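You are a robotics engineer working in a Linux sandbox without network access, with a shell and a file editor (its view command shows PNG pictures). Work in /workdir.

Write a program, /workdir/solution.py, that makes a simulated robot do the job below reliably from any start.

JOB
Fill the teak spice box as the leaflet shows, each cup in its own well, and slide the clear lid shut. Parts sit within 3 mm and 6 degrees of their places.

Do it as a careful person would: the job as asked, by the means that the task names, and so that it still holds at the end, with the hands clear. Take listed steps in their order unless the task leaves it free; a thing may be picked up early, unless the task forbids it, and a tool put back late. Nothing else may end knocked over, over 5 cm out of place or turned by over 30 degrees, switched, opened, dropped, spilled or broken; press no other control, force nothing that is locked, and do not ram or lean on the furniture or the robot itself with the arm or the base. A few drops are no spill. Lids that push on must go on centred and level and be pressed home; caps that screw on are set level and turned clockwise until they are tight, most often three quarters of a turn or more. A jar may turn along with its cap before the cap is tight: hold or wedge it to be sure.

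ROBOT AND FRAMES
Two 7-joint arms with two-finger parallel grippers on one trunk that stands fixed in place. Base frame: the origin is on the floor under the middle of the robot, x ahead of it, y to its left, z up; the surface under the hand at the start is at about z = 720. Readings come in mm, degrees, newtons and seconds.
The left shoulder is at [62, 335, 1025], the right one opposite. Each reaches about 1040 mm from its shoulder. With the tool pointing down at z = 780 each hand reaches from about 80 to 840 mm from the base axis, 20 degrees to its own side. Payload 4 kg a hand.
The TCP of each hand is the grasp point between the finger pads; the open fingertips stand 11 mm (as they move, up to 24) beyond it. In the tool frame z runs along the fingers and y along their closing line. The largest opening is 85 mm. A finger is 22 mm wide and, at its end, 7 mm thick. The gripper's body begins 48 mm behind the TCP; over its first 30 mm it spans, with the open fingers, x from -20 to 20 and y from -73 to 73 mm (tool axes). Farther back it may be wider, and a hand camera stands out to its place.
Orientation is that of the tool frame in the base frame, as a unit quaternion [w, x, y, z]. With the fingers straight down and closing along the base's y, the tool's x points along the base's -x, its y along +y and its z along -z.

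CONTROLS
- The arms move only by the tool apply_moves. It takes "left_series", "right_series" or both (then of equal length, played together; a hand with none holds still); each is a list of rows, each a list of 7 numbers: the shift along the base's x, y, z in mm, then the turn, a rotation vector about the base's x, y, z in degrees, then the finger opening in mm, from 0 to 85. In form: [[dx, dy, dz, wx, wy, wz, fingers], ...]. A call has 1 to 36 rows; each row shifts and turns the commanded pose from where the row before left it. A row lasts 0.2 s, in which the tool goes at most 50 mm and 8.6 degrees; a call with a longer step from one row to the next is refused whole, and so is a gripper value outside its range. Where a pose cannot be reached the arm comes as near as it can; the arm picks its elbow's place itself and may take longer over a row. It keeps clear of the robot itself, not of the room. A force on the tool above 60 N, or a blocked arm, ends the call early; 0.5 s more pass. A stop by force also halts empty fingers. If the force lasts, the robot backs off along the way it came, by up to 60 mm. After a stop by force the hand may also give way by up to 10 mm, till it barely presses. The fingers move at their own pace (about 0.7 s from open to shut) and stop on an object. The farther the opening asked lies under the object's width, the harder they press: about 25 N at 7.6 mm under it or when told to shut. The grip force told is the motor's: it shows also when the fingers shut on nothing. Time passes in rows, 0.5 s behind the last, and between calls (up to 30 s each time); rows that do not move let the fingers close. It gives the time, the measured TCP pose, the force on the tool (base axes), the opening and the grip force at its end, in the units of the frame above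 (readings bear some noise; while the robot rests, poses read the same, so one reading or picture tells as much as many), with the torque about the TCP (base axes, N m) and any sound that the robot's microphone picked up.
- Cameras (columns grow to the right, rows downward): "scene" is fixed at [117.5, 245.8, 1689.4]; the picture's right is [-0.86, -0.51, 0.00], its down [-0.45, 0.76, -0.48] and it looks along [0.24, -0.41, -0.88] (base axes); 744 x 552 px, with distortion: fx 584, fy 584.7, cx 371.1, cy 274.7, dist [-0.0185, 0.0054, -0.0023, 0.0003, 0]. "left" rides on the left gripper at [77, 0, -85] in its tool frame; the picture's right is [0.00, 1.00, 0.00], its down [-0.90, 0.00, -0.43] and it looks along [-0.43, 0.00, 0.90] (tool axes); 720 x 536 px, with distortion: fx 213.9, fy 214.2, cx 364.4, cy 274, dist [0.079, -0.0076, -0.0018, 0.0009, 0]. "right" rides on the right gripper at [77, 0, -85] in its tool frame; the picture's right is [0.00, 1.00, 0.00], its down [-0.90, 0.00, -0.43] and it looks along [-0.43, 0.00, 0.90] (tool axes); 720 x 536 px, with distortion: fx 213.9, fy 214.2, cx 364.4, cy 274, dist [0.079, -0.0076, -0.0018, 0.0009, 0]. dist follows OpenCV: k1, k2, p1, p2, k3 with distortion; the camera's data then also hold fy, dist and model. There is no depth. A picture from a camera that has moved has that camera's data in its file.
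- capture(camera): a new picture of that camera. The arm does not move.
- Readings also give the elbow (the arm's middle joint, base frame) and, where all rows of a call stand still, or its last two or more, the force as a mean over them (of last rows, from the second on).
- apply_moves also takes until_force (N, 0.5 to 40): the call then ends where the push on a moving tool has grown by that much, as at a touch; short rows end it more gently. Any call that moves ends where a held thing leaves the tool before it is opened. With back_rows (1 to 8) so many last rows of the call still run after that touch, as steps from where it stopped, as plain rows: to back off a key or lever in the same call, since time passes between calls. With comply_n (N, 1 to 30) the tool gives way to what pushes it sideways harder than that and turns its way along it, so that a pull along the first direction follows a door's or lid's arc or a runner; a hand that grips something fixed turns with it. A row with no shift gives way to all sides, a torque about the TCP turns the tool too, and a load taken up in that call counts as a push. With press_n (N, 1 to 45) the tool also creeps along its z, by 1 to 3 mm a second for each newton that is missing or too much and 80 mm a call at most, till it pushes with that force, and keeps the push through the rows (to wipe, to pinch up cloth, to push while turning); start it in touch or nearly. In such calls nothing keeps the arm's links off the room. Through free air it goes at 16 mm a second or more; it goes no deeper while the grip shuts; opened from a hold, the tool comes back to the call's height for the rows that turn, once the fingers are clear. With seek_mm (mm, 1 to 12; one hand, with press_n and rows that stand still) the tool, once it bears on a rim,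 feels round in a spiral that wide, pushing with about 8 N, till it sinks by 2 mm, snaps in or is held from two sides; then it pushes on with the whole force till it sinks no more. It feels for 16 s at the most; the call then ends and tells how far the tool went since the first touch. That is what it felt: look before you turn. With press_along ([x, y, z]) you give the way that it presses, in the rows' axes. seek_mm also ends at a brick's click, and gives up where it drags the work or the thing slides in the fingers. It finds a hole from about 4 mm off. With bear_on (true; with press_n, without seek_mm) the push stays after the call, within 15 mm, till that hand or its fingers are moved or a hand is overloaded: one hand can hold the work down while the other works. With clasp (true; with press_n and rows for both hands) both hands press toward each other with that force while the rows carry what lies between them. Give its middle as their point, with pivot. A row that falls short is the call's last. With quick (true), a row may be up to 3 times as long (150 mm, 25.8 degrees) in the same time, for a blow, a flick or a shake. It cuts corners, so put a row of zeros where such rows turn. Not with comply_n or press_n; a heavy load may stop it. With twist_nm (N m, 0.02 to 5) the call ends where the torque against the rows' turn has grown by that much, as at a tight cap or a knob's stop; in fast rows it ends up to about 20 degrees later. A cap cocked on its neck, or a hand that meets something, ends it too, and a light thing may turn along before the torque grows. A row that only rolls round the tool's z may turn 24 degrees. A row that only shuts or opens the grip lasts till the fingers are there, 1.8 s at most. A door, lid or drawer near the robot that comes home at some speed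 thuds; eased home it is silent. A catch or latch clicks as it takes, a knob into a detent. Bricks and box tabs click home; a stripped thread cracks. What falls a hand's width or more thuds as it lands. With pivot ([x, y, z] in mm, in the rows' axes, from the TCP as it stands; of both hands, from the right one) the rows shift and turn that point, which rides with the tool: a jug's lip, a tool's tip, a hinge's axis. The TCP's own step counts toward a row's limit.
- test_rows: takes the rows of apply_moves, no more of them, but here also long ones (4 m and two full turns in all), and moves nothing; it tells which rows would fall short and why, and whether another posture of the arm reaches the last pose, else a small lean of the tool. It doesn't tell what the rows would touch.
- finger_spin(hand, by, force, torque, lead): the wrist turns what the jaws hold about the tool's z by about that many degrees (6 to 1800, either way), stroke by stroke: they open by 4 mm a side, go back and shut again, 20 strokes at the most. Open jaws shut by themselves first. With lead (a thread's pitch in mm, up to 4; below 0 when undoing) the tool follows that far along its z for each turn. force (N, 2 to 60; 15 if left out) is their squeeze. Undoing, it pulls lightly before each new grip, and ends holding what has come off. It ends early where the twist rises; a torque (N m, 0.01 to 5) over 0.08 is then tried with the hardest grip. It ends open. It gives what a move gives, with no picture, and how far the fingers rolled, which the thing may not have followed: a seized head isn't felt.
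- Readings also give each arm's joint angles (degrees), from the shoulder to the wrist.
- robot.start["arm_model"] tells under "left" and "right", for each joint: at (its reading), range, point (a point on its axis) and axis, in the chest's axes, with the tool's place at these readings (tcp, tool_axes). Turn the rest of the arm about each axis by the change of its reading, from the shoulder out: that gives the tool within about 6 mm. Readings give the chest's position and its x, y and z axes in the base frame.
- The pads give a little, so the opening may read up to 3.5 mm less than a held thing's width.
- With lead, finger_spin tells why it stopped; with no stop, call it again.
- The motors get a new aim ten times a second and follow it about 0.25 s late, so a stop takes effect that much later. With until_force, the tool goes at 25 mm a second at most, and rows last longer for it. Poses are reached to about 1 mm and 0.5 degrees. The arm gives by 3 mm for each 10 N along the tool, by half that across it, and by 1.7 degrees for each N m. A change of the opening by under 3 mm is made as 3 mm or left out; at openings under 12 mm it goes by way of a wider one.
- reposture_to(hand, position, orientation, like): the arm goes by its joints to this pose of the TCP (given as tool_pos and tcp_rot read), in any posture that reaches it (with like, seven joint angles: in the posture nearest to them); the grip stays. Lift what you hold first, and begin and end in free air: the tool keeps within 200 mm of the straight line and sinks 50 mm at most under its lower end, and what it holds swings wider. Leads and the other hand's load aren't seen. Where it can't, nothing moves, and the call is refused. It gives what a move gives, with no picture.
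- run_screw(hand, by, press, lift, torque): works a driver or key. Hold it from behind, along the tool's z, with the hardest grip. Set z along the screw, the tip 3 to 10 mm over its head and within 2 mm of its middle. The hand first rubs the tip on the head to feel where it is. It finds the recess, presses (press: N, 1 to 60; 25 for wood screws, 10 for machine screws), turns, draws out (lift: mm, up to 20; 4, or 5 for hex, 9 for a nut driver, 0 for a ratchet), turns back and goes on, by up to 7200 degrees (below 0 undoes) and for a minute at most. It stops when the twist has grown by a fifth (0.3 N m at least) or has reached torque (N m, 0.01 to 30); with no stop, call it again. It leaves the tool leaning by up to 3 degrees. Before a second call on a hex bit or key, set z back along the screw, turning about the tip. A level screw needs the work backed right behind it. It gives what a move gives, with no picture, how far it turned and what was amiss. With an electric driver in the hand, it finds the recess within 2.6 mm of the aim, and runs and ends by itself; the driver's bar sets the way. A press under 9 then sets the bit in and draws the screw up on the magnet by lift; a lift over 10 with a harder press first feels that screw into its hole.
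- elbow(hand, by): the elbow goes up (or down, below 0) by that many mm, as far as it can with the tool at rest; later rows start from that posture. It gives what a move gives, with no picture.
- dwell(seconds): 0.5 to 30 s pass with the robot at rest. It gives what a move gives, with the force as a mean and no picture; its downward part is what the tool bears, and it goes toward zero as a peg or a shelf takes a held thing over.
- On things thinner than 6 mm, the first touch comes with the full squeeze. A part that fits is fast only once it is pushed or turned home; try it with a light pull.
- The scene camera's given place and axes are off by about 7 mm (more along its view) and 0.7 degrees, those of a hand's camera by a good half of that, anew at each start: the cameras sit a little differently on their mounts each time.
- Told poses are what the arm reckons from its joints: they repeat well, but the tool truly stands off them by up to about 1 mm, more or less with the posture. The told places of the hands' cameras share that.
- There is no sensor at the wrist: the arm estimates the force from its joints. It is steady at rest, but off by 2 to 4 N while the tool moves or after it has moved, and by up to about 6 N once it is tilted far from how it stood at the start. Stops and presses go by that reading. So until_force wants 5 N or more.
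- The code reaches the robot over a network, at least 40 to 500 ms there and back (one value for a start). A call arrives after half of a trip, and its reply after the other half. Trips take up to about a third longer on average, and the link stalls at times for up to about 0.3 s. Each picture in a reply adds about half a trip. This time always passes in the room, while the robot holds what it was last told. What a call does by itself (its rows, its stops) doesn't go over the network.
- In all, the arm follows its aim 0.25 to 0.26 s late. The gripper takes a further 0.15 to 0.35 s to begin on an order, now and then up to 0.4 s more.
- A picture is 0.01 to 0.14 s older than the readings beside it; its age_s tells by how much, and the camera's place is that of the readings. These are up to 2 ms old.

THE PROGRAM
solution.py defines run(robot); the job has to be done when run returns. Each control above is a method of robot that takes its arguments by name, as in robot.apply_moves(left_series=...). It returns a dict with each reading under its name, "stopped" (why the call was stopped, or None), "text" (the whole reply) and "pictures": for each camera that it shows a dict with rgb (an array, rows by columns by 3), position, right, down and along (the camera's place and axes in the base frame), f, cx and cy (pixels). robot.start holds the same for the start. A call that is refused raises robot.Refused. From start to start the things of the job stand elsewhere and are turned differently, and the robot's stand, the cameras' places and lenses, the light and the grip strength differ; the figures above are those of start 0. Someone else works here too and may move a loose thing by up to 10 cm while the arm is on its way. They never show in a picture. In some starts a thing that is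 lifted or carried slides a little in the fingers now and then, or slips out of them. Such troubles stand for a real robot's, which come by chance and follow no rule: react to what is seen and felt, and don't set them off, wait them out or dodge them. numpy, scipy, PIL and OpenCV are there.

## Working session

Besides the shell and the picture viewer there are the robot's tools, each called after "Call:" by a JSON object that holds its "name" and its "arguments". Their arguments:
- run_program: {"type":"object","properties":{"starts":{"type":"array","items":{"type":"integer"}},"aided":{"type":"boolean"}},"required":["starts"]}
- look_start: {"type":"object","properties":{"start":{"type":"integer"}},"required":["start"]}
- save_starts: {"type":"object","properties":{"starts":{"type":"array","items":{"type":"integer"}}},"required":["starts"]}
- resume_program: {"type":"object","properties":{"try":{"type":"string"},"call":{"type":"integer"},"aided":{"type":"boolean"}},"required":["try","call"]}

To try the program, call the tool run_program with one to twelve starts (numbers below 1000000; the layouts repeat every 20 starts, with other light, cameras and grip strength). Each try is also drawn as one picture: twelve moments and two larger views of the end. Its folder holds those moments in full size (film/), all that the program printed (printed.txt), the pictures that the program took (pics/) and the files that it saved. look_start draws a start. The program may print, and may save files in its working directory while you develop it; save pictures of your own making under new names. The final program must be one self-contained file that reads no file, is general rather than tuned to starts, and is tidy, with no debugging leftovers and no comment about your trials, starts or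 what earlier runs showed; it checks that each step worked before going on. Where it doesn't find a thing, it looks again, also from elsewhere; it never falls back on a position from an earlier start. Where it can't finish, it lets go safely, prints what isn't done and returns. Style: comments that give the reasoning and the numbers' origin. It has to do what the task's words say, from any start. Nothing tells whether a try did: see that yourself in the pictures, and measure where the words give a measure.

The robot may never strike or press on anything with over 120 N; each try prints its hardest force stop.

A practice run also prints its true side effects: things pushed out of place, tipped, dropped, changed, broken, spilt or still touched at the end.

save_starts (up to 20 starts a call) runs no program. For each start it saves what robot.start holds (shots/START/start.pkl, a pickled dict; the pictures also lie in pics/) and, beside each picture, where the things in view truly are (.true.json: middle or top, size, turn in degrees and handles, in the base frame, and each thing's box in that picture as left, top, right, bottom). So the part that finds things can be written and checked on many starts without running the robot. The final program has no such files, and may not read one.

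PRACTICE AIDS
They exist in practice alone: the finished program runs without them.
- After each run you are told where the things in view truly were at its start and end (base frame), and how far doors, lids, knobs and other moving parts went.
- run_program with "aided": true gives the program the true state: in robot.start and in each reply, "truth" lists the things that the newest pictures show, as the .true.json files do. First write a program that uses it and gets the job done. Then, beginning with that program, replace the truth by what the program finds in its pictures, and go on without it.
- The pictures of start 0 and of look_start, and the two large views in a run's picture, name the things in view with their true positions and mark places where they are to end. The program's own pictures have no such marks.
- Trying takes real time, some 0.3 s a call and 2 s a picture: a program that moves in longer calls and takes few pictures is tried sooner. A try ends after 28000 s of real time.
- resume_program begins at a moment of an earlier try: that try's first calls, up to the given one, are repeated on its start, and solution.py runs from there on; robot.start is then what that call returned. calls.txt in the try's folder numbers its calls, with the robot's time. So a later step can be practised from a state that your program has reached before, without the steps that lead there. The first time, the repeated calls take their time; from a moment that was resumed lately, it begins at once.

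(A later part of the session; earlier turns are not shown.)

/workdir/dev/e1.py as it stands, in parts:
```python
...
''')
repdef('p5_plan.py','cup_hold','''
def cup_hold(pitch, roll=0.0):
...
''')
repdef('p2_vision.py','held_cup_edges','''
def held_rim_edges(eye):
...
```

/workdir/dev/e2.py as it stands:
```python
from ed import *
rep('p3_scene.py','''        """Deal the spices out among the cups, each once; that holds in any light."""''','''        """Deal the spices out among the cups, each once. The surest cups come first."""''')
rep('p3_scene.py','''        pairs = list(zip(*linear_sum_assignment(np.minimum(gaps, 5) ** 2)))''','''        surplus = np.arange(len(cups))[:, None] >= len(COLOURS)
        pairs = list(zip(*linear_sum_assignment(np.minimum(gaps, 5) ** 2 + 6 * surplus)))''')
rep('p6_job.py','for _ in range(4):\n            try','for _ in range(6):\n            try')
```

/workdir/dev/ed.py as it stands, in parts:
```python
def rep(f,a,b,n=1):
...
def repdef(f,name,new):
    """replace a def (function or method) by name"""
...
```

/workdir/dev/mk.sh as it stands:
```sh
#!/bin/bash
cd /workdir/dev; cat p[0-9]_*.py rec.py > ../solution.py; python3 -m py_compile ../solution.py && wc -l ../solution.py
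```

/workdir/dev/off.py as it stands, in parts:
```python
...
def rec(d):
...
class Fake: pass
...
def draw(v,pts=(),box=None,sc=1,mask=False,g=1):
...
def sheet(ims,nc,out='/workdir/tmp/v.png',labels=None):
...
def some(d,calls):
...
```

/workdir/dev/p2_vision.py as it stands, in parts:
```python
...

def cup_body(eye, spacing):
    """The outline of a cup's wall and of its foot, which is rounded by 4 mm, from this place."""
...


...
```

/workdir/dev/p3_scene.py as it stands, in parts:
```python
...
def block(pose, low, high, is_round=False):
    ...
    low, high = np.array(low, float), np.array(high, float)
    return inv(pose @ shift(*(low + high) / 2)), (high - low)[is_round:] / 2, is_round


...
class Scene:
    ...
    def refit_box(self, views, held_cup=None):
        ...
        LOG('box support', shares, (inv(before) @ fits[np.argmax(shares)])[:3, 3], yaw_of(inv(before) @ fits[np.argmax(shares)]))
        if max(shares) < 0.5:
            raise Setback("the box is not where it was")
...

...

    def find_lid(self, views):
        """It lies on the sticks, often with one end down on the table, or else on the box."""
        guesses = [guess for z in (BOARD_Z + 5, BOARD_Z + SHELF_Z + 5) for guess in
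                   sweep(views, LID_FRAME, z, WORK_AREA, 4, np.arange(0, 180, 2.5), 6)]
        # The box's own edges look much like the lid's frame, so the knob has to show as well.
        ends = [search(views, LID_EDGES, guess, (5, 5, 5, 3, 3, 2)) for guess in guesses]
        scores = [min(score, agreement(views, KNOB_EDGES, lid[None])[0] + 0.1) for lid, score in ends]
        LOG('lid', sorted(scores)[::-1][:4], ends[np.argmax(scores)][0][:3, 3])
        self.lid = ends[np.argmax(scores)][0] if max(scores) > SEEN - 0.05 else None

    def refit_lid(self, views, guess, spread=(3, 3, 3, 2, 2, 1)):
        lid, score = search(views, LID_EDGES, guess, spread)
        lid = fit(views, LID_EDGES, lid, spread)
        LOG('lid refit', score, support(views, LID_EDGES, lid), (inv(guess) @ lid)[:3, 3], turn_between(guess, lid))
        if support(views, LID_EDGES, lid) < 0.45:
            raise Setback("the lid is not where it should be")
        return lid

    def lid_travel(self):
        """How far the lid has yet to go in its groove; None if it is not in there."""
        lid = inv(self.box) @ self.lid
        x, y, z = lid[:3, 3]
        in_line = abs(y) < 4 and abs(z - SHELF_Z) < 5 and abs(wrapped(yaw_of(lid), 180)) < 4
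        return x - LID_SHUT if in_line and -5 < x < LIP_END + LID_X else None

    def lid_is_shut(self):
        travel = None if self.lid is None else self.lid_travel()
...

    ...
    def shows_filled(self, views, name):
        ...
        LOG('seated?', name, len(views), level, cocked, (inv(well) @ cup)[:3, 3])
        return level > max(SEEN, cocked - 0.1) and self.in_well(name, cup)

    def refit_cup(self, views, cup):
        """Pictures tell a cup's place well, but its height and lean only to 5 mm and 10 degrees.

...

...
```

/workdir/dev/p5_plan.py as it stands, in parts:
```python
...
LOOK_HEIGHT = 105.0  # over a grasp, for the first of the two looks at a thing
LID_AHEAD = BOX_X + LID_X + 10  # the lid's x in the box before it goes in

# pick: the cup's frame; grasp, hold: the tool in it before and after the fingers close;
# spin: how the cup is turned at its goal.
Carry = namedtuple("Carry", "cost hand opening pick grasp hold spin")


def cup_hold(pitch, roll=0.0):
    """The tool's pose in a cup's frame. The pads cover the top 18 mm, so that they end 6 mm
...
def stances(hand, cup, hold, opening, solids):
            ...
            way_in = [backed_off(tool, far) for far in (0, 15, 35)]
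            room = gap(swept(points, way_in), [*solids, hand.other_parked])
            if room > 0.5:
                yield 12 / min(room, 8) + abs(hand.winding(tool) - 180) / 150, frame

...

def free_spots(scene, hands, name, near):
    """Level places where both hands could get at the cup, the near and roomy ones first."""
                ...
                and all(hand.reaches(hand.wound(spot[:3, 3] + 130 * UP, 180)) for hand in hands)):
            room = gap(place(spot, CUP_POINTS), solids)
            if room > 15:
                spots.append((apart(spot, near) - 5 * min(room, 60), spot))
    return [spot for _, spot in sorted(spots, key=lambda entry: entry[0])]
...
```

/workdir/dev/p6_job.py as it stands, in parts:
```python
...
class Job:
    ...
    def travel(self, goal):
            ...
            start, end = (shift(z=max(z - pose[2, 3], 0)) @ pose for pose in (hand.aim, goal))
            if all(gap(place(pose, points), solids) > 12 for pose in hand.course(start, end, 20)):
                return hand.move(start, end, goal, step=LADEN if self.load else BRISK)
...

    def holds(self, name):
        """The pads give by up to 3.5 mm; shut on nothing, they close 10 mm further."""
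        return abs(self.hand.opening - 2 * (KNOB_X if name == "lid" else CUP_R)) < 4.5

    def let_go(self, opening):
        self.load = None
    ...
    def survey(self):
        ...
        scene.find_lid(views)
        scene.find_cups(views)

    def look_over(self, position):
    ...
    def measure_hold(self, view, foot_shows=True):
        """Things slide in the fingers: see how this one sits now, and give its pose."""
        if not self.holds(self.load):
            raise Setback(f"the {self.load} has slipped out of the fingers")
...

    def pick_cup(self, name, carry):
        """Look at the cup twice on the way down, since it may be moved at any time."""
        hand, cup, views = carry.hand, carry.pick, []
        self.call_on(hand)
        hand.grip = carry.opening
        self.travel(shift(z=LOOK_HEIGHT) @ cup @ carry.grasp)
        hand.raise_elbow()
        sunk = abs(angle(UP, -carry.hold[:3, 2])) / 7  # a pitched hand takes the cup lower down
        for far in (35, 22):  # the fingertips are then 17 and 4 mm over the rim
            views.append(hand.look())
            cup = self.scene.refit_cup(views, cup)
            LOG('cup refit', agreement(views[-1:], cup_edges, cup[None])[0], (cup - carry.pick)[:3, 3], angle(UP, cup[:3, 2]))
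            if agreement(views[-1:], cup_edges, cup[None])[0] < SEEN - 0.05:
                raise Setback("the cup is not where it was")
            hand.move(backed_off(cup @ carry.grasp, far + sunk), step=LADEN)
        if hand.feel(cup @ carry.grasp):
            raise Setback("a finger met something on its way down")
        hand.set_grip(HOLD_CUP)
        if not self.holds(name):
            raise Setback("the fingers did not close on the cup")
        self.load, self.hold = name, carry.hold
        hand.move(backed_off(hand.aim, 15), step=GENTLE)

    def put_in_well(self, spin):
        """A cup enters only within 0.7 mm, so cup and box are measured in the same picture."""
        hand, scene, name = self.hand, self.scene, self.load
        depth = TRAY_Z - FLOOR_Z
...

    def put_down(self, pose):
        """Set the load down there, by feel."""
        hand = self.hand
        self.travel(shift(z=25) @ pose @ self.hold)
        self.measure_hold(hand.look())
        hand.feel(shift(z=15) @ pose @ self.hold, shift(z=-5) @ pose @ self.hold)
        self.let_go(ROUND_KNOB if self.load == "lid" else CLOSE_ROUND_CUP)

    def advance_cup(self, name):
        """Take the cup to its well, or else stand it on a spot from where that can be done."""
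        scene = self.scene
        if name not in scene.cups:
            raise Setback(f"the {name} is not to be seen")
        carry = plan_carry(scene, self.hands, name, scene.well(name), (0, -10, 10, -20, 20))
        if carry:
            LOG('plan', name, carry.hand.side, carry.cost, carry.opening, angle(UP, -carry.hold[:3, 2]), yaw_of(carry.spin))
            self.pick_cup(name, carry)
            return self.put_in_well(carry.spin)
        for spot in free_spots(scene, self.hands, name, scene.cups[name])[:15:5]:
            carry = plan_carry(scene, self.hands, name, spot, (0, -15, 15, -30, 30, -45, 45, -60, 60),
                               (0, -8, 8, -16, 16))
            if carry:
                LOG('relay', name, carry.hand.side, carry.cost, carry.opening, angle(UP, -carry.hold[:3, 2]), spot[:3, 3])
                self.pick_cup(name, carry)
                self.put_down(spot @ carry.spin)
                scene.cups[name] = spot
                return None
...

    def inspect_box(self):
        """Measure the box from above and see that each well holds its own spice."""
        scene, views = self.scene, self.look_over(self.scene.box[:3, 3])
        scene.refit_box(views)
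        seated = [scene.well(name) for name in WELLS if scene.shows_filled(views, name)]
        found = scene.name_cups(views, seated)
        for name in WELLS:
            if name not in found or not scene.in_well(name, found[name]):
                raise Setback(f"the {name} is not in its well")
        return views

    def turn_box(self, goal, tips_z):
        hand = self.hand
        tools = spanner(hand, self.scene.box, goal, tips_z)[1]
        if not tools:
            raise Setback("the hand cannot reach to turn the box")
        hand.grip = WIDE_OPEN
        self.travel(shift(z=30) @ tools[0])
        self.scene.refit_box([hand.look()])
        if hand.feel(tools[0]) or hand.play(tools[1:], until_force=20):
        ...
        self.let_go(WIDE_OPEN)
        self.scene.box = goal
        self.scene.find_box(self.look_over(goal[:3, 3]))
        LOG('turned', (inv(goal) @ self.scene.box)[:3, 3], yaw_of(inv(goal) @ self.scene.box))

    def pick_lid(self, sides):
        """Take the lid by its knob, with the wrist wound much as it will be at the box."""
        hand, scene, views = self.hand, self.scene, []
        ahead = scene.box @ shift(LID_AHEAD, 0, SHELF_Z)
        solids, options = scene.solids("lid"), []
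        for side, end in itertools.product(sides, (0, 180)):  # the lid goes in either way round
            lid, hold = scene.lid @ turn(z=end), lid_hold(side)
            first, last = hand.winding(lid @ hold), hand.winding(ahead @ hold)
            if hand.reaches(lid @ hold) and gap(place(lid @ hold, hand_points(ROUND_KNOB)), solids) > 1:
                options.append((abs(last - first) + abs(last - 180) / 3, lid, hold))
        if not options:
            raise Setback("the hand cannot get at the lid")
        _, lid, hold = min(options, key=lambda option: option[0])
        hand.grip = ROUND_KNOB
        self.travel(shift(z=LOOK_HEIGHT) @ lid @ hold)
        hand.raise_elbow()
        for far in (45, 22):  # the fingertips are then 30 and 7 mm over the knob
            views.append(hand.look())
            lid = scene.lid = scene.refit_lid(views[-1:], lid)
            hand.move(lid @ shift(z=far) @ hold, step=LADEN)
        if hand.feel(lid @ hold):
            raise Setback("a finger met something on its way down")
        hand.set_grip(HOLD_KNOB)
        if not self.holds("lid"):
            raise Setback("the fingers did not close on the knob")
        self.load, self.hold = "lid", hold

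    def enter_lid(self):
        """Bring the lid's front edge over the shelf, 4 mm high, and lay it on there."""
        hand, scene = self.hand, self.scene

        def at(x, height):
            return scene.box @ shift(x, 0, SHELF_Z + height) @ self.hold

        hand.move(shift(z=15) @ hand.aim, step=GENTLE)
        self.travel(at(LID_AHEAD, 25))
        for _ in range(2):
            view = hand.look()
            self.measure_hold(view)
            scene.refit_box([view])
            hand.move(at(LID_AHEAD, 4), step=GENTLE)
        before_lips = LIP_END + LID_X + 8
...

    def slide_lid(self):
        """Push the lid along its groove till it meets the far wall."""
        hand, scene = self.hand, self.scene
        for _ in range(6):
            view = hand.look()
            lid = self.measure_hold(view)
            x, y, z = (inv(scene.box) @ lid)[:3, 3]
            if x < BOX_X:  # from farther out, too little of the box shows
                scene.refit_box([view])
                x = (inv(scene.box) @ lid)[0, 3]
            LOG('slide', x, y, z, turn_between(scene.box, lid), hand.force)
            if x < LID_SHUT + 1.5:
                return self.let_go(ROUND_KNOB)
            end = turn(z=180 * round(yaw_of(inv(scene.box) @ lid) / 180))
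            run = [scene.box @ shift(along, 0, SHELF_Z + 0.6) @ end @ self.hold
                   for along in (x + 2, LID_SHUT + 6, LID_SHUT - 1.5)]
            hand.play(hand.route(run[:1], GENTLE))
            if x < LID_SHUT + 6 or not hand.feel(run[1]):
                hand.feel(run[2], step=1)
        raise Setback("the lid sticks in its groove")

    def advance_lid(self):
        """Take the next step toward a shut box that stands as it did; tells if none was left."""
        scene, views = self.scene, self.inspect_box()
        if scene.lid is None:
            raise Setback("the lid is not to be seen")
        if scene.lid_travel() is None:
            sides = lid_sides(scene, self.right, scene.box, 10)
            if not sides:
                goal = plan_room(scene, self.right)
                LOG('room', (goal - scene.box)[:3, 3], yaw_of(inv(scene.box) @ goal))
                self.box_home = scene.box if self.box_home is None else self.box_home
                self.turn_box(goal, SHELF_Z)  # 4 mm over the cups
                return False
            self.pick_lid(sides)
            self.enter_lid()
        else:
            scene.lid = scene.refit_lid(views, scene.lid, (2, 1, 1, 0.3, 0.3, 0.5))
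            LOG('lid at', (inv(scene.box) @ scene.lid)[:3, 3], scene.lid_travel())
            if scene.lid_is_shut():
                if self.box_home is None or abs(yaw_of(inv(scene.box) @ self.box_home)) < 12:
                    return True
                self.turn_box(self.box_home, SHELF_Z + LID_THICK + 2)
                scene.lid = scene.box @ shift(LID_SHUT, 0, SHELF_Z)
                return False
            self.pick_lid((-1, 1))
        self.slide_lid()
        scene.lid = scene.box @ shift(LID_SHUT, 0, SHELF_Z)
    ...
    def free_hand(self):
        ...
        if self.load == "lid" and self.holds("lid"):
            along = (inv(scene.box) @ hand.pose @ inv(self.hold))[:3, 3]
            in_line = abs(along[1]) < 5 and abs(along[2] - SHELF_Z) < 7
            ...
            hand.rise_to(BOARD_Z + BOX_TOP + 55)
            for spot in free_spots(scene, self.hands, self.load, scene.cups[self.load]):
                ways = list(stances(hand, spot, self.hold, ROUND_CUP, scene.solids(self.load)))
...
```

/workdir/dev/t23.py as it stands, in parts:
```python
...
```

View /workdir/tmp/v.png

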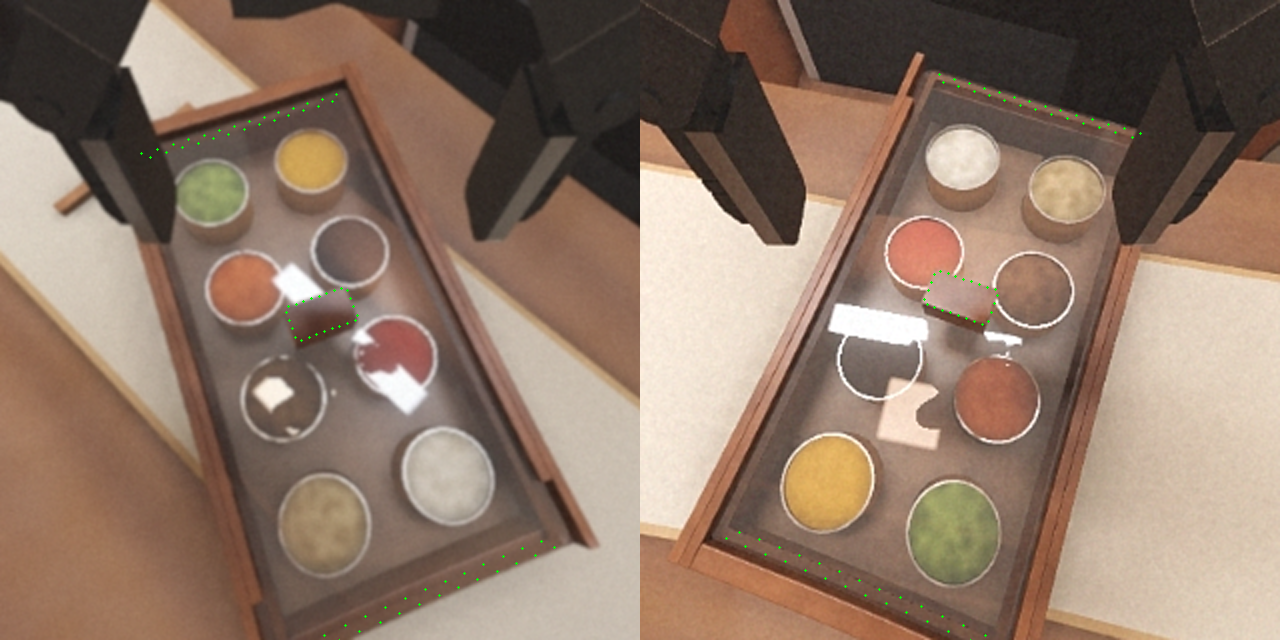

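```bash
cd /workdir/dev; cat > e3.py <<'E'
from ed import *
rep('p2_vision.py','''def cup_body(eye, spacing):''','''def knob_edges(eye):
    """The knob's top, and the foot and the corners of those of its sides that face the eye."""
    parts = [KNOB_FACE]
    corners = np.array([(1, 1, 1), (-1, 1, 1), (-1, -1, 1), (1, -1, 1)]) * [KNOB_X, KNOB_Y, LID_THICK]
    for a, b in zip(corners, np.roll(corners, -1, 0)):
        if np.cross(b - a, eye - a)[2] < 0:
            parts += [line(a, b, 4), *(line(c, (*c[:2], KNOB_TOP)) for c in (a, b))]
    return np.vstack(parts)


def cup_body(eye, spacing):''')
rep('p2_vision.py','KNOB_EDGES','KNOB_FACE',2)
rep('p3_scene.py','KNOB_EDGES','knob_edges')
E
python3 e3.py; cat > t24.py <<'E'
from off import *
def test(d,a,b):
    d=glob.glob('/workdir/runs/'+d+'*')[-1]
    log=rec(d); caps=[i for i,(n,k,o) in enumerate(log) if n=='capture' and a<i<=b]
    V=some(d,caps); s=Scene(); T={}
    for v in V: T.update(v.truth)
    tb=s.box=shift(*T['box']['centre'][:2],728.6)@turn(z=T['box']['yaw']); s.filled=list(WELLS); s.refit_box(V)
    xs=np.arange(-4,250,2.); poses=np.array([s.box@shift(x,0,SHELF_Z) for x in xs])
    out=[]
    for m in (KNOB_FACE,knob_edges):
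        sc=np.array([agreement(V,m,p[None])[0] for p in poses]); i=sc.argmax(); f=fit(V,m,poses[i],(2,.5,0.5,0,0,0),reaches=(3,2,2))
        j=(sc*(abs(xs-xs[i])>8)).argmax()
        out.append(f'{xs[i]:.1f}/{(inv(s.box)@f)[0,3]:.1f} {sc[i]:.2f} {support(V,m,f):.2f} 2nd {xs[j]} {sc[j]:.2f}')
    print(len(V),' | '.join(out),place(inv(tb),T['lid']['centre']) if 'lid' in T else '')
for a in [('011_start52',257,263),('011_start52',307,311),('011_start52',352,356),('011_start52',386,391),('011_start52',278,307),('011_start58',291,296),('011_start58',260,267),('011_start52',229,233),('011_start52',212,218)]: test(*a)
E
python3 t24.py | grep -v "box supp"
```

```text
2 6.0/4.8 0.37 0.64 2nd 114.0 0.14 | 4.0/4.8 0.38 0.76 2nd 148.0 0.11 [ 4.01 -1.38 60.4 ]
2 4.0/4.7 0.31 0.66 2nd 138.0 0.19 | 4.0/4.8 0.35 0.68 2nd 118.0 0.12 [ 4.91 -0.94 60.4 ]
2 6.0/5.0 0.37 0.62 2nd 116.0 0.13 | 6.0/5.1 0.39 0.74 2nd 24.0 0.12 [ 4.91 -0.94 60.4 ]
2 4.0/4.7 0.32 0.55 2nd 122.0 0.20 | 4.0/4.9 0.36 0.71 2nd 148.0 0.10 [ 4.91 -0.94 60.4 ]
10 4.0/3.9 0.42 0.85 2nd 22.0 0.18 | 4.0/4.0 0.46 0.82 2nd 22.0 0.13 [ 4.91 -0.94 60.4 ]
2 4.0/4.7 0.29 0.76 2nd 132.0 0.24 | 4.0/4.7 0.32 0.81 2nd 178.0 0.14 [ 4.    0.14 60.4 ]
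2 130.0/128.2 0.27 0.44 2nd 100.0 0.26 | 148.0/146.4 0.23 0.41 2nd 100.0 0.10 [-140.17  260.27   18.4 ]
2 122.0/123.3 0.19 0.29 2nd 132.0 0.17 | 148.0/148.3 0.12 0.17 2nd 122.0 0.10 [-243.14 -210.93   17.4 ]
3 132.0/132.4 0.16 0.24 2nd 122.0 0.13 | 132.0/132.4 0.10 0.20 2nd 122.0 0.08 [ -13.39 -324.25   17.4 ]
```

```bash
cd /workdir/dev; cat > e4.py <<'E'
from ed import *
repdef('p3_scene.py','gap','''
def gap(points, solids, enough=100.0):
    """The least distance from the points to the solids, up to enough; below 0 inside one."""
    least, low, high = enough, points.min(0), points.max(0)
    for pose, half, is_round in solids:
        middle = pose[:3, 3]
        if norm(np.clip(middle, low, high) - middle) - norm(half) < least:
            x, y, z = abs(pose[:3, :3].T @ (points - middle).T)
            over = np.array([np.hypot(x, y), z] if is_round else [x, y, z]) - half[:, None]
            distances = norm(np.maximum(over, 0), axis=0) + np.minimum(over.max(0), 0)
            least = min(least, distances.min())
    return least
''')
rep('p3_scene.py','return inv(pose @ shift(*(low + high) / 2)), ','return pose @ shift(*(low + high) / 2), ')
repdef('p3_scene.py','find_lid','''
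    def find_lid(self, views):
        """It lies on the sticks, often with one end down on the table, unless it is in its
        groove or has been dropped onto the box."""
        self.lid = self.lid_in_groove(views)
        for height, spread in (5, (5, 5, 5, 3, 3, 2)), (60, (5, 5, 5, 3, 3, 2)), (30, (8, 8, 10, 15, 10, 3)):
            if self.lid is not None:
                break
            guesses = sweep(views, LID_FRAME, BOARD_Z + height, WORK_AREA, 4, np.arange(0, 180, 2.5), 6)
            ends = [search(views, LID_EDGES, guess, spread) for guess in guesses]
            # The box's own edges look much like the lid's frame, so the knob has to show as well.
            scores = [min(score, agreement(views, knob_edges, lid[None])[0] + 0.1) for lid, score in ends]
            LOG('lid', height, sorted(scores)[::-1][:4], ends[np.argmax(scores)][0][:3, 3])
            if max(scores) > SEEN - 0.05:
                self.lid = ends[np.argmax(scores)][0]

    def lid_in_groove(self, views):
        """There its frame merges with the box's edges, and only the knob tells where it is."""
        run = np.array([self.box @ shift(x, 0, SHELF_Z) for x in np.arange(0, BOX_X - WALL, 2)])
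        guess = max(run, key=lambda lid: agreement(views, knob_edges, lid[None])[0])
        lid = fit(views, knob_edges, guess, (2, 0.5, 0.5, 0, 0, 0), reaches=(3, 2, 2))
        LOG('groove', support(views, knob_edges, lid), (inv(self.box) @ lid)[:3, 3])
        return lid if support(views, knob_edges, lid) > 0.5 else None
''')
repdef('p3_scene.py','lid_is_shut','')
rep('p3_scene.py','if max(shares) < 0.5:','if max(shares) < 0.45:')
rep('p3_scene.py','''        if support(views, LID_EDGES, lid) < 0.45:''','''        if score < SEEN:''')
repdef('p3_scene.py','refit_cup','''
    def over_box(self, pose):
        return all(abs((inv(self.box) @ pose)[:2, 3]) < [BOX_X, BOX_Y])

    def refit_cup(self, views, cup, far):
        """Pictures tell a cup's place well, but its height and lean only to 5 mm and 10 degrees.

        So it is taken to rest on the table or the board wherever that fits. It then stands
        level, unless it has its foot on the board's edge, which tips it by 11 to 28 degrees.
        """
        points, spread = place(cup, CUP_POINTS), (1, 2, 2, 0)
        lowest, off_board = points[points[:, 2].argmin()], self.off_board(cup[:3, 3])
        if angle(UP, cup[:3, 2]) < (7 if 5 < off_board < 35 else 14):
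            grounds = (TABLE_Z, BOARD_Z) if abs(off_board) < 4 else (self.ground(cup[:3, 3]),)
            z = min(np.add(grounds, CUP_HIGH), key=lambda rim: abs(rim - cup[2, 3]))
            if abs(z - cup[2, 3]) < 6 and not self.over_box(cup):
                level = turn(*-lean_to(cup[:3, 2])) @ cup
                level[:3, 3] = *cup[:2, 3], z
                cup, spread = level, (0, 0, 0, 0)
        elif abs(self.ground(lowest) - lowest[2]) < 6 and not self.over_box(cup):
            cup, spread = shift(z=self.ground(lowest) - lowest[2]) @ cup, (0.3, 2, 2, 0)
        if cup[2, 2] < 0.7:  # a fallen cup may roll
            spread = (far, 5, 5, 0)
        return search(views, cup_edges, cup, (far, far, *spread))[0]
''')
rep('p5_plan.py','''# pick: the cup's frame; grasp, hold: the tool in it before and after the fingers close;
# spin: how the cup is turned at its goal.
Carry = namedtuple("Carry", "cost hand opening pick grasp hold spin")''','''# pick: the cup's frame; hold: the tool's pose in it; spin: how the cup is turned at its goal.
Carry = namedtuple("Carry", "cost hand opening pick hold spin")

# Pitch, roll and shift of the hand on a cup. The square ones hold it well enough for a well.
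SQUARE_GRASPS = [(pitch, 0, 0) for pitch in (0, -10, 10, -20, 20)]
ALL_GRASPS = [*itertools.product((0, -15, 15, -30, 30), (0, -9, 9, -18, 18), (0, -5, 5)),
              *((sense * pitch, 0, 0) for pitch in (45, 60, 75, 90, 130) for sense in (-1, 1))]''')
repdef('p5_plan.py','cup_hold','''
def cup_hold(pitch, roll, aside):
    """The tool's pose in a cup's frame. The pads cover the top 18 mm, so that they end 6 mm
    over the tray when the cup is in its well; a leaning hand turns about their middle.
    Pitched, it takes the cup lower down; rolled, higher up, where it is not yet so wide."""
    depth = 9 + abs(pitch) / 10 - abs(roll) / 4
    return shift(aside, 0, -depth) @ turn(x=roll) @ turn(y=-pitch) @ shift(z=13) @ POINTING_DOWN
''')
rep('p5_plan.py','''[*solids, hand.other_parked])
            if room > 0.5:
                yield 12 / min(room, 8) +''','''[*solids, hand.other_parked], 8)
            if room > 0.5:
                yield 12 / room +''')
repdef('p5_plan.py','plan_carry','''
def plan_carry(scene, hands, name, goal, grasps):
    """The cheapest way for one hand to take the cup to the goal; None if there is none."""
    def price(option):  # a lean, a change of hands and a narrow opening each need a good reason
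        grasp, hand, opening = option
        return np.abs(grasp).sum() / 5 + hands.index(hand) + (ROUND_CUP - opening) / 2

    solids, best = scene.solids(name), None
    for option in sorted(itertools.product(grasps, hands, (ROUND_CUP, CLOSE_ROUND_CUP)), key=price):
        if best and best.cost < price(option) + 4:  # no two stances cost less than that
            break
        grasp, hand, opening = option
        hold, opening = cup_hold(*grasp), opening + abs(grasp[1]) / 6
        picks = list(stances(hand, scene.cups[name], hold, opening, solids))
        puts = list(stances(hand, goal, hold, OFF_CUP, solids)) if picks else []
        for (pick_cost, pick), (put_cost, put) in itertools.product(picks, puts):
            swing = abs(hand.winding(put @ hold) - hand.winding(pick @ hold))
            cost = price(option) + pick_cost + put_cost + swing / 150
            if best is None or cost < best.cost:
                best = Carry(cost, hand, opening, pick, hold, inv(goal) @ put)
    return best


def plan_relay(scene, hands, name):
    """A carry to a free spot that helps with a cup which can't go to its well directly.

    The cup is stood there, or laid there if that is too far a turn for one carry. If no hand
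    gets at it, a neighbour goes instead. Gives the cup's name, the carry and the goal.
    """
    distances = {other: apart(cup, scene.cups[name]) for other, cup in scene.cups.items()}
    lying = [turn(z=yaw) @ shift(-CUP_HIGH / 2, 0, CUP_R - CUP_HIGH) @ turn(y=-90)
             for yaw in (0, 90, -90)]
    for other in sorted((other for other in distances if distances[other] < 90), key=distances.get):
        cup = scene.cups[other]
        postures = [shift()] + (lying if cup[2, 2] < 0.7 else [])
        for posture, spot in itertools.product(postures, free_spots(scene, hands, other)[:15:5]):
            carry = plan_carry(scene, hands, other, spot @ posture, ALL_GRASPS)
            if carry:
                return other, carry, spot @ posture
    raise Setback(f"no hand can get at the {name}")
''')
rep('p5_plan.py','def free_spots(scene, hands, name, near):','def free_spots(scene, hands, name):')
rep('p5_plan.py','(apart(spot, near) - 5 * min(room, 60), spot)','(apart(spot, scene.cups[name]) - 5 * room, spot)')
rep('p5_plan.py','room = gap(place(spot, CUP_POINTS), solids)','room = gap(place(spot, CUP_POINTS), solids, 70)')
rep('p6_job.py','self.load, scene.cups[self.load]):','self.load):')
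rep('p6_job.py','gap(place(pose, points), solids) > 12','gap(place(pose, points), solids, 13) > 12')
repdef('p6_job.py','holds','''
    def holds(self, name):
        """The pads give by up to 3.5 mm, and a thing held aslant is up to 7 mm wider."""
        return -4.5 < self.hand.opening - 2 * (KNOB_X if name == "lid" else CUP_R) < 7
''')
repdef('p6_job.py','pick_cup','''
    def pick_cup(self, name, carry):
        """Look at the cup twice on the way down, since it may be moved at any time."""
        hand, cup, views = carry.hand, carry.pick, []
        self.call_on(hand)
        hand.grip = carry.opening
        self.travel(shift(z=LOOK_HEIGHT) @ cup @ carry.hold)
        hand.raise_elbow()
        tips = place(cup @ carry.hold, hand_points(carry.opening))[:, 2].min()
        clear = place(cup, CUP_POINTS)[:, 2].max() - tips
        for doubt, over in (5, 17), (2, 4):
            views.append(hand.look())
            cup = self.scene.refit_cup(views, cup, doubt)
            LOG('cup refit', agreement(views[-1:], cup_edges, cup[None])[0], (cup - carry.pick)[:3, 3], angle(UP, cup[:3, 2]))
            if agreement(views[-1:], cup_edges, cup[None])[0] < SEEN - 0.07:
                raise Setback("the cup is not where it was")
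            hand.move(backed_off(cup @ carry.hold, clear + over), step=LADEN)
        # In the box the fingers may rub on a wall; it gives way to them at 6 to 9 N.
        if hand.feel(cup @ carry.hold, force=2 * TOUCH if self.scene.over_box(cup) else TOUCH):
            raise Setback("a finger met something on its way down")
        hand.set_grip(HOLD_CUP)
        if not self.holds(name):
            raise Setback("the fingers did not close on the cup")
        self.load, self.hold = name, carry.hold
        hand.move(backed_off(hand.aim, 15), step=GENTLE)
''')
repdef('p6_job.py','put_down','''
    def put_down(self, pose):
        """Set the load down there, by feel, since it may have slid in the fingers."""
        self.travel(shift(z=25) @ pose @ self.hold)
        self.hand.feel(shift(z=-5) @ pose @ self.hold)
        self.let_go(ROUND_KNOB if self.load == "lid" else ROUND_CUP)
''')
repdef('p6_job.py','advance_cup','''
    def advance_cup(self, name):
        """Take the cup to its well, or else make a move after which that can be done."""
        scene = self.scene
        if name not in scene.cups:
            raise Setback(f"the {name} is not to be seen")
        carry = plan_carry(scene, self.hands, name, scene.well(name), SQUARE_GRASPS)
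        if carry:
            LOG('plan', name, carry.hand.side, carry.cost, carry.opening, angle(UP, -carry.hold[:3, 2]), yaw_of(carry.spin))
            self.pick_cup(name, carry)
            self.put_in_well(carry.spin)
        else:
            name, carry, goal = plan_relay(scene, self.hands, name)
            LOG('relay', name, carry.hand.side, carry.cost, carry.opening, lean_to(-carry.hold[:3, 2]), carry.hold[:3, 3], goal[:3, 3], goal[:3, 2])
            self.pick_cup(name, carry)
            self.put_down(goal @ carry.spin)
            scene.cups[name] = goal
''')
repdef('p6_job.py','inspect_box','''
    def inspect_box(self):
        """Measure the box from above, with the lid in its groove or else with its cups."""
        scene, views = self.scene, self.look_over(self.scene.box[:3, 3])
        lid_is_in = scene.lid_travel() is not None
        try:
            scene.refit_box(views)
        except Setback:
            scene.find_box(views)
            scene.refit_box(views)
        if lid_is_in:
            scene.lid = scene.lid_in_groove(views)
            return
        seated = [scene.well(name) for name in WELLS if scene.shows_filled(views, name)]
        found = scene.name_cups(views, seated)
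        for name in WELLS:
            if name not in found or not scene.in_well(name, found[name]):
                raise Setback(f"the {name} is not in its well")
''')
rep('p6_job.py','''        self.scene.box = goal
        self.scene.find_box(self.look_over(goal[:3, 3]))
        LOG('turned', (inv(goal) @ self.scene.box)[:3, 3], yaw_of(inv(goal) @ self.scene.box))
''','''        if self.scene.lid_travel() is not None:
            self.scene.lid = goal @ inv(self.scene.box) @ self.scene.lid
        self.scene.box = goal
''')
rep('p3_scene.py','''        lid = inv(self.box) @ self.lid
        x, y, z''','''        if self.lid is None:
            return None
        lid = inv(self.box) @ self.lid
        x, y, z''')
repdef('p6_job.py','pick_lid','''
    def pick_lid(self, sides):
        """Take the lid by its knob, with the wrist wound much as it will be at the box."""
        hand, scene = self.hand, self.scene
        in_groove = scene.lid_travel() is not None
        goal = scene.box @ shift(LID_SHUT if in_groove else LID_AHEAD, 0, SHELF_Z)
        solids, options = scene.solids("lid"), []
        for side, end in itertools.product(sides, (0, 180)):  # the lid goes in either way round
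            lid, hold = scene.lid @ turn(z=end), lid_hold(side)
            first, last = hand.winding(lid @ hold), hand.winding(goal @ hold)
            if hand.reaches(lid @ hold) and gap(place(lid @ hold, hand_points(ROUND_KNOB)), solids) > 1:
                options.append((abs(last - first) + abs(last - 180) / 3, lid, hold))
        if not options:
            raise Setback("the hand cannot get at the lid")
        _, lid, hold = min(options, key=lambda option: option[0])
        hand.grip = ROUND_KNOB
        self.travel(shift(z=LOOK_HEIGHT) @ lid @ hold)
        hand.raise_elbow()
        for far in (45, 22):  # the fingertips are then 30 and 7 mm over the knob
            if not in_groove:
                lid = scene.lid = scene.refit_lid([hand.look()], lid)
            hand.move(lid @ shift(z=far) @ hold, step=LADEN)
        if hand.feel(lid @ hold):
            raise Setback("a finger met something on its way down")
        hand.set_grip(HOLD_KNOB)
        if not self.holds("lid"):
            raise Setback("the fingers did not close on the knob")
        self.load, self.hold = "lid", hold

    def lid_at(self, x, height):
        """The tool's pose for the held lid to be at this x of the box, so high over the shelf."""
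        return self.scene.box @ shift(x, 0, SHELF_Z + height) @ self.hold

    def held_lid(self):
        """Where the held lid is, in the box's frame."""
        return (inv(self.scene.box) @ self.hand.pose @ inv(self.hold))[:3, 3]
''')
repdef('p6_job.py','enter_lid','''
    def enter_lid(self):
        """Bring the lid's front edge between the fences, 4 mm high, and lay it on the shelf."""
        hand = self.hand
        hand.move(shift(z=15) @ hand.aim, step=GENTLE)
        self.travel(self.lid_at(LID_AHEAD, 25))
        for _ in range(2):
            view = hand.look()
            self.measure_hold(view)
            self.scene.refit_box([view])
            hand.move(self.lid_at(LID_AHEAD, 4), step=GENTLE)
        if hand.feel(self.lid_at(LID_AT_LIPS + 8, 4)):
            raise Setback("the lid does not pass between the fences")
''')
repdef('p6_job.py','slide_lid','''
    def slide_lid(self):
        """Push the lid along its groove till it meets the far wall.

        Its front edge bears on the shelf until it is under the lips; from there it runs in the
        middle of its play. The box slides about as easily as a touch is felt, so it is watched.
        """
        hand, snags = self.hand, 0
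        stages = [(LID_AT_LIPS + 8, -1.0), (LID_AT_LIPS - 15, -1.0), (140, 0.6), (LID_SHUT + 8, 0.6)]
        for x, height in [stage for stage in stages if stage[0] < self.held_lid()[0] + 3]:
            while hand.feel(self.lid_at(x, height), force=TOUCH + 2) and self.held_lid()[0] > x + 4:
                snags += 1
                LOG('snag', x, self.held_lid(), hand.force)
                if snags > 3 or not self.holds("lid"):
                    raise Setback("the lid sticks in its groove")
                self.scene.refit_box([hand.look()])
                height -= 1 if height < 0 else 0
                hand.play(hand.route([self.lid_at(self.held_lid()[0] + 5, height)], GENTLE))
            LOG('slide', self.held_lid(), hand.force)
            if x < LID_AT_LIPS:
                self.scene.refit_box([hand.look()])
        hand.feel(self.lid_at(LID_SHUT - 3, 0.6), step=1.5)
        LOG('slid', self.held_lid(), hand.force)
        self.let_go(ROUND_KNOB)
        self.scene.lid = self.scene.box @ shift(LID_SHUT, 0, SHELF_Z)
''')
repdef('p6_job.py','advance_lid','''
    def advance_lid(self):
        """Take the next step toward a shut box that stands as it did; tells if none was left."""
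        scene = self.scene
        self.inspect_box()
        if scene.lid is None:
            raise Setback("the lid is not to be seen")
        travel = scene.lid_travel()
        sides = lid_sides(scene, self.right, scene.box, 10) if travel is None else (-1, 1)
        if not sides:
            goal = plan_room(scene, self.right)
            LOG('room', (goal - scene.box)[:3, 3], yaw_of(inv(scene.box) @ goal))
            self.box_home = scene.box if self.box_home is None else self.box_home
            self.turn_box(goal, SHELF_Z)  # 4 mm over the cups
        elif travel is None or travel > 2:
            self.pick_lid(sides)
            if travel is None:
                self.enter_lid()
            self.slide_lid()
        elif self.box_home is not None and abs(yaw_of(inv(scene.box) @ self.box_home)) > 12:
            LOG('back', (self.box_home - scene.box)[:3, 3], yaw_of(inv(scene.box) @ self.box_home))
            self.turn_box(self.box_home, SHELF_Z + LID_THICK + 2)
        else:
            return True
        return False
''')
rep('p5_plan.py','''LID_AHEAD = BOX_X + LID_X + 10  # the lid's x in the box before it goes in''','''# The lid's x in the box before it goes in, and when its front edge reaches the lips.
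LID_AHEAD, LID_AT_LIPS = BOX_X + LID_X + 10, LIP_END + LID_X''')
rep('p6_job.py','along = (inv(scene.box) @ hand.pose @ inv(self.hold))[:3, 3]','along = self.held_lid()')
rep('p6_job.py','''        scene.find_cups(views)
''','''        if scene.lid_travel() is None or len(scene.filled) < len(WELLS):  # the lid tints them
            scene.find_cups(views)
''')
rep('p3_scene.py','''        return level > max(SEEN, cocked - 0.1) and''','''        # One view cannot tell a cocked rim from a level one.
        return level > max(SEEN, cocked - 0.1 if len(views) > 1 else 0) and''')
E
python3 e4.py; ./mk.sh; cat > t18.py <<'E'
from off import *
V=some('011_start58',[91,94,97])
ims=[]
for v in V:
    T=v.truth; s=Scene(); s.box=tb=shift(*T['box']['centre'][:2],728.6)@turn(z=T['box']['yaw']); s.filled=['turmeric','mustard','chilli']+(['urad'] if v.call==97 else [])
    s.refit_box([v]); print(T['urad'],s.well('urad')[:3,3])
    c=v.project(np.array(v.truth['urad']['centre']))
    ims.append(draw(v,[place(s.well('urad'),CUP_RIM[:,:3]),place(s.box,box_edges(s.filled)[:,:3])],(c[0]-100,c[1]-90,200,190),2))
sheet(ims,3)
E
python3 t18.py; grep -h "seated? [a-z]* 1 " ../runs/011*/log.txt
```

```text
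1555 ../solution.py
[0] box support (0.71 0.72) [0.1 0.6 0.5] -0.28
{'name': 'urad cup', 'centre': [373.0, -125.0, 812.0], 'size': [44.0, 44.0, 36.0], 'yaw': -57.0, 'tilt': 3, 'foot_top_z': [793.0, 831.0]} [ 372.64 -123.74  773.07]
[0] box support (0.65 0.67) [-0.2  0.8  0.8] -0.29
{'name': 'urad cup', 'centre': [370.0, -128.0, 768.0], 'size': [44.0, 44.0, 36.0], 'yaw': -57.0, 'tilt': 3, 'foot_top_z': [748.0, 787.0]} [ 373.   -123.93  773.45]
[0] box support (0.67 0.67) [0.5 1.  1.2] -0.37
{'name': 'urad cup', 'centre': [372.0, -124.0, 760.0], 'size': [44.0, 44.0, 36.0], 'yaw': -55.0, 'tilt': 18, 'foot_top_z': [734.0, 787.0]} [ 372.24 -124.03  773.84]
[50] seated? turmeric 1 0.67 0.69 [-0.9 -0.8 -1.6]
[71] seated? mustard 1 0.78 0.78 [-0.5  0.6 -0.7]
[89] seated? chilli 1 0.70 0.71 [-0.8  1.  -1.1]
[139] seated? urad 1 0.61 0.63 [1.8 2.4 1. ]
[156] seated? fennel 1 0.59 0.62 [-1.6 -0.5  0.3]
[173] seated? lentil 1 0.63 0.64 [-0.   1.  -1.4]
[193] seated? cumin 1 0.61 0.63 [ 1.4 -0.2 -0.1]
[214] seated? coriander 1 0.55 0.56 [ 1.5 -1.5  0.6]
[218] seated? fennel 1 0.62 0.70 [ 0.5  0.6 -0.6]
[233] seated? fennel 1 0.70 0.72 [-1.  -0.5  1.1]
[311] seated? coriander 1 0.52 0.61 [-0.9 -1.8  1.7]
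[356] seated? urad 1 0.54 0.73 [2.2 1.1 0.7]
[391] seated? fennel 1 0.54 0.57 [0.2 0.2 0.6]
[425] seated? coriander 1 0.53 0.62 [-0.9 -1.8  1.4]
[44] seated? turmeric 1 0.75 0.75 [-0.5 -0.7  0.5]
[63] seated? mustard 1 0.80 0.80 [-0.  -0.9 -1.2]
[79] seated? chilli 1 0.76 0.76 [-0.7 -1.1 -1.1]
[97] seated? urad 1 0.44 0.70 [ 2.3 -2.6  1.3]
[148] seated? urad 1 0.71 0.76 [-1.3 -1.   0.8]
[165] seated? fennel 1 0.78 0.78 [ 0.6 -0.4 -0. ]
[185] seated? lentil 1 0.70 0.72 [-0.4  0.9  1.1]
[241] seated? cumin 1 0.78 0.78 [-1.   0.3 -1. ]
[259] seated? coriander 1 0.65 0.61 [-0.8  0.8  1.1]
```

View /workdir/tmp/v.png

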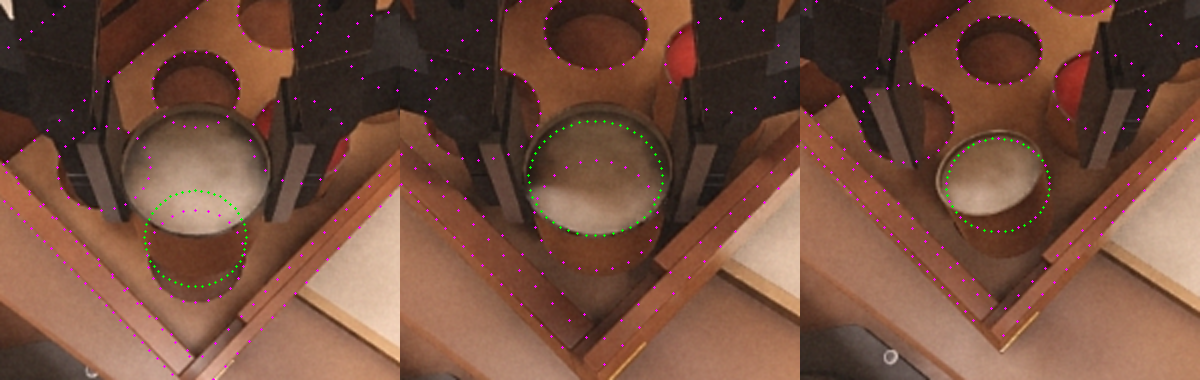

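```bash
cd /workdir/dev; python3 - <<'E'
from ed import *
rep('p3_scene.py','''        # One view cannot tell a cocked rim from a level one.
        return level > max(SEEN, cocked - 0.1 if len(views) > 1 else 0) and''','''        return level > max(SEEN, cocked - 0.13) and''')
E
cat > held.py <<'E'
from off import *
# collect held-cup views with truth
out=[]
for d in sorted(glob.glob('/workdir/runs/0[1-9]*')):
    if not os.path.exists(d+'/log.txt'): continue
    name=None; L=[]; first=False
    for l in open(d+'/log.txt'):
        w=l.split()
        if len(w)>2 and w[1]=='plan': name=w[2]; first=True; pitch=float(w[6])
        if len(w)>2 and w[1]=='well' and w[2]=='hovering' and first and pitch==0: L.append((int(w[0][1:-1]),name)); first=False
    if not L: continue
    for v,(c,n) in zip(some(d,[c for c,_ in L]),L):
        if n in v.truth:
            me=v.hand.mount_error; v.hand=Fake(); v.hand.mount_error=me; v.name=n; v.run=d[-11:]; v.tone=None; out.append(v.__dict__|{'hand':me})
pickle.dump(out,open('/workdir/tmp/held.pkl','wb')); print(len(out))
E
python3 held.py; cat > t25.py <<'E'
from off import *
def load():
    V=[]
    for dct in pickle.load(open('/workdir/tmp/held.pkl','rb')):
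        v=View.__new__(View); v.__dict__.update(dct); v.tone=cv2.GaussianBlur(np.log(v.rgb.astype(np.float32) + 25), (0, 0), 0.7); yield v
def old(v,thing):
    spread=(3, 0.3, 4, 0, 4, 0)
    thing, score = search([v], held_cup_edges, thing, spread, tries=400)
    return fit([v], held_cup_edges, thing, spread, reaches=(3, 2, 2)),score
def ev(f,show=1.6):
    ims=[];E=[]
    for v in load():
        nom=v.tool@inv(cup_hold(0,0,0)); c,s=f(v,nom); t=v.truth[v.name]
        e=nom[:3,:3].T@(place(c,[0,0,-18])-t['centre']); E.append([*e,angle(UP,c[:3,2])-t['tilt']])
        if norm(e[:2])>show or abs(e[2])>2.5:
            print(v.run,v.call,v.name,'err',e,'true',place(inv(nom),t['centre'])+[0,0,18],t['tilt'],'lean %.1f score %.2f'%(angle(UP,c[:3,2]),s))
            p=v.project(nom[:3,3]); ims.append(draw(v,[place(c,held_cup_edges(place(inv(c),v.eye))[:,:3])],(p[0]-55,p[1]-75,110,115),3))
    E=np.array(E); print(len(E),'mean',E.mean(0),'sd',E.std(0),'med',np.median(E,0))
    if ims: sheet(ims[:8],4)
if __name__=='__main__': ev(old)
E
python3 t25.py
```

```text
29
010_start46 31 turmeric err [ 0.51  0.34 -2.69] true [-0.53 -0.3  -6.2 ] 0 lean 0.2 score 0.52
010_start46 101 turmeric err [ 0.61 -0.51 -2.68] true [-0.1   0.72 -0.1 ] 0 lean 0.4 score 0.60
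29 mean [ 0.05 -0.05 -1.1   0.92] sd [0.54 0.38 0.67 1.07] med [-0.08  0.04 -0.96  0.93]
```

View /workdir/tmp/v.png

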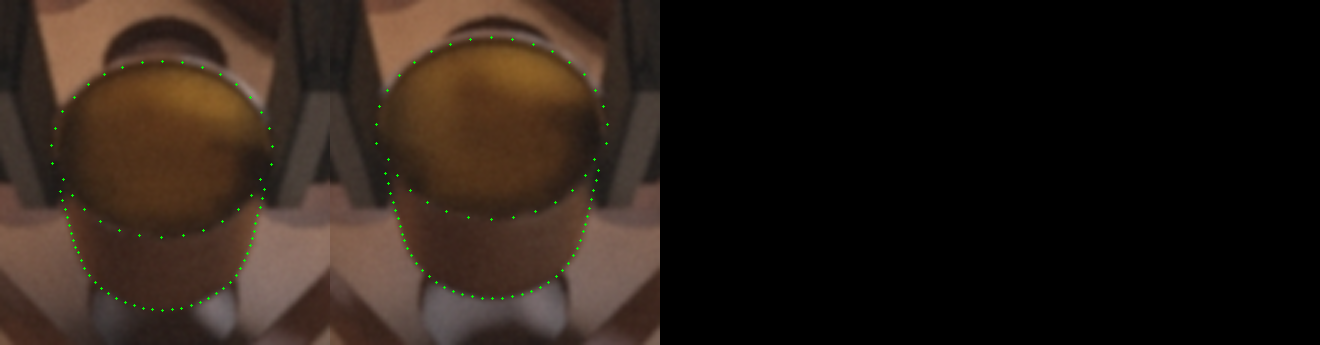

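```bash
cd /workdir/dev; awk '/plan urad/{f=1} f' ../runs/011_start58/log.txt | head -11 | cut -c1-140;  python3 calls.py 011_start58 86 96 | sed 's/ el \[[^]]*\]//' | cut -c1-180; python3 t23.py 011_start58 urad | head -12; grep -c "well hovering" ../runs/01*/log.txt
```

```text
[79] plan urad left 9.73 58.00 10.00 -135.00
[80] resync [ 0.8 -0.6  0.9] [ 0.2 -0.3  0.3]
[82] cup refit 0.61 [ 1.  -0.1  0.5] 21.88
[84] cup refit 0.61 [ 0.5 -0.2  1.1] 22.89
[89] resync [-0.3  1.3 -0.1] [ 0.2  0.1 -0.2]
[91] in hand 0.45 [  3.8   0.6 -12.5] 5.54 0.50
[91] box support (0.81 0.81) [ 0.4 -0.1  0.5] -0.18
[91] well hovering 44.81 [ 0.3 -0.2] 5.45 [-0.5  0.9  0.3]
[94] in hand 0.59 [-0.1 -1.   0.4] 0.00 0.56
[94] box support (0.75 0.77) [-0.3  0.2  0.9] 0.00
[94] well touching 0.75 [-0.4 -1. ] 0.28 [-0.1 -0.1  6. ]
86 apply l 6 {'until_force': 6.0} t 194.4 [610.1  66.6 763.3] q [ 10  72 -20  43   1  82  54] F [-0.4 -0.2  0.9] op 58.0 
87 apply l 1  t 195.9 [610.4  66.6 763.5] q [ 10  72 -20  43   1  82  54] F [-0.2  0.2  1. ] op 43.7 
88 apply l 4  t 197.6 [616.5  67.8 777.2] q [ 11  71 -20  40   1  85  53] F [-0.1 -1.  -1.4] op 43.7 
89 apply l 20  t 202.5 [ 374.5 -121.3  833.2] q [ 32  49 -32  82  17  54  73] F [-0.7  0.1  0.2] op 43.7 
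90 apply l 2  t 203.7 [ 374.9 -123.   833.2] q [ 32  49 -32  81  17  55  73] F [-0.5  0.9  0.3] op 43.7 
91 capture left
92 apply l 10 {'until_force': 6.0} t 207.4 [ 370.3 -126.3  803.5] q [ 38  50 -28  82  22  52  67] F [ 0.8 -1.   2.5] op 43.7 
93 apply l 9 {'until_force': 6.0} t 210.1 [ 370.8 -126.7  789. ] q [ 38  52 -27  83  22  50  67] F [-0.1 -0.1  6. ] op 43.7 
94 capture left
95 apply l 1  t 212.7 [ 370.8 -126.5  789. ] q [ 38  52 -27  82  22  50  67] F [ 0.4 -0.8  2.1] op 49.6 
96 apply l 6  t 214.8 [ 370.9 -126.8  831.6] q [ 38  48 -29  81  21  56  68] F [ 1.3 -0.9  0.1] op 49.6 
0 ([604.0, 63.0, 743.0], 18) [-128. -163.   14.]
87 ([603.0, 63.0, 744.0], 22) [-127. -163.   15.]
88 ([609.0, 64.0, 758.0], 22) [-133. -164.   29.]
89 ([372.0, -123.0, 812.0], 3) [97. 31. 83.]
90 ([373.0, -125.0, 812.0], 3) [96. 33. 83.]
92 ([370.0, -127.0, 782.0], 3) [99. 35. 53.]
93 ([370.0, -128.0, 768.0], 3) [99. 36. 39.]
95 ([374.0, -123.0, 761.0], 20) [95. 31. 32.]
96 ([372.0, -124.0, 760.0], 18) [97. 32. 31.]
138 ([375.0, -121.0, 775.0], 18) [94. 29. 46.]
139 ([373.0, -125.0, 811.0], 2) [96. 33. 82.]
140 ([373.0, -125.0, 812.0], 2) [96. 33. 83.]
../runs/010_start40/log.txt:4
../runs/010_start46/log.txt:18
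../runs/010_start52/log.txt:13
../runs/010_start58/log.txt:8
../runs/011_start40/log.txt:0
../runs/011_start52/log.txt:8
../runs/011_start58/log.txt:9
```

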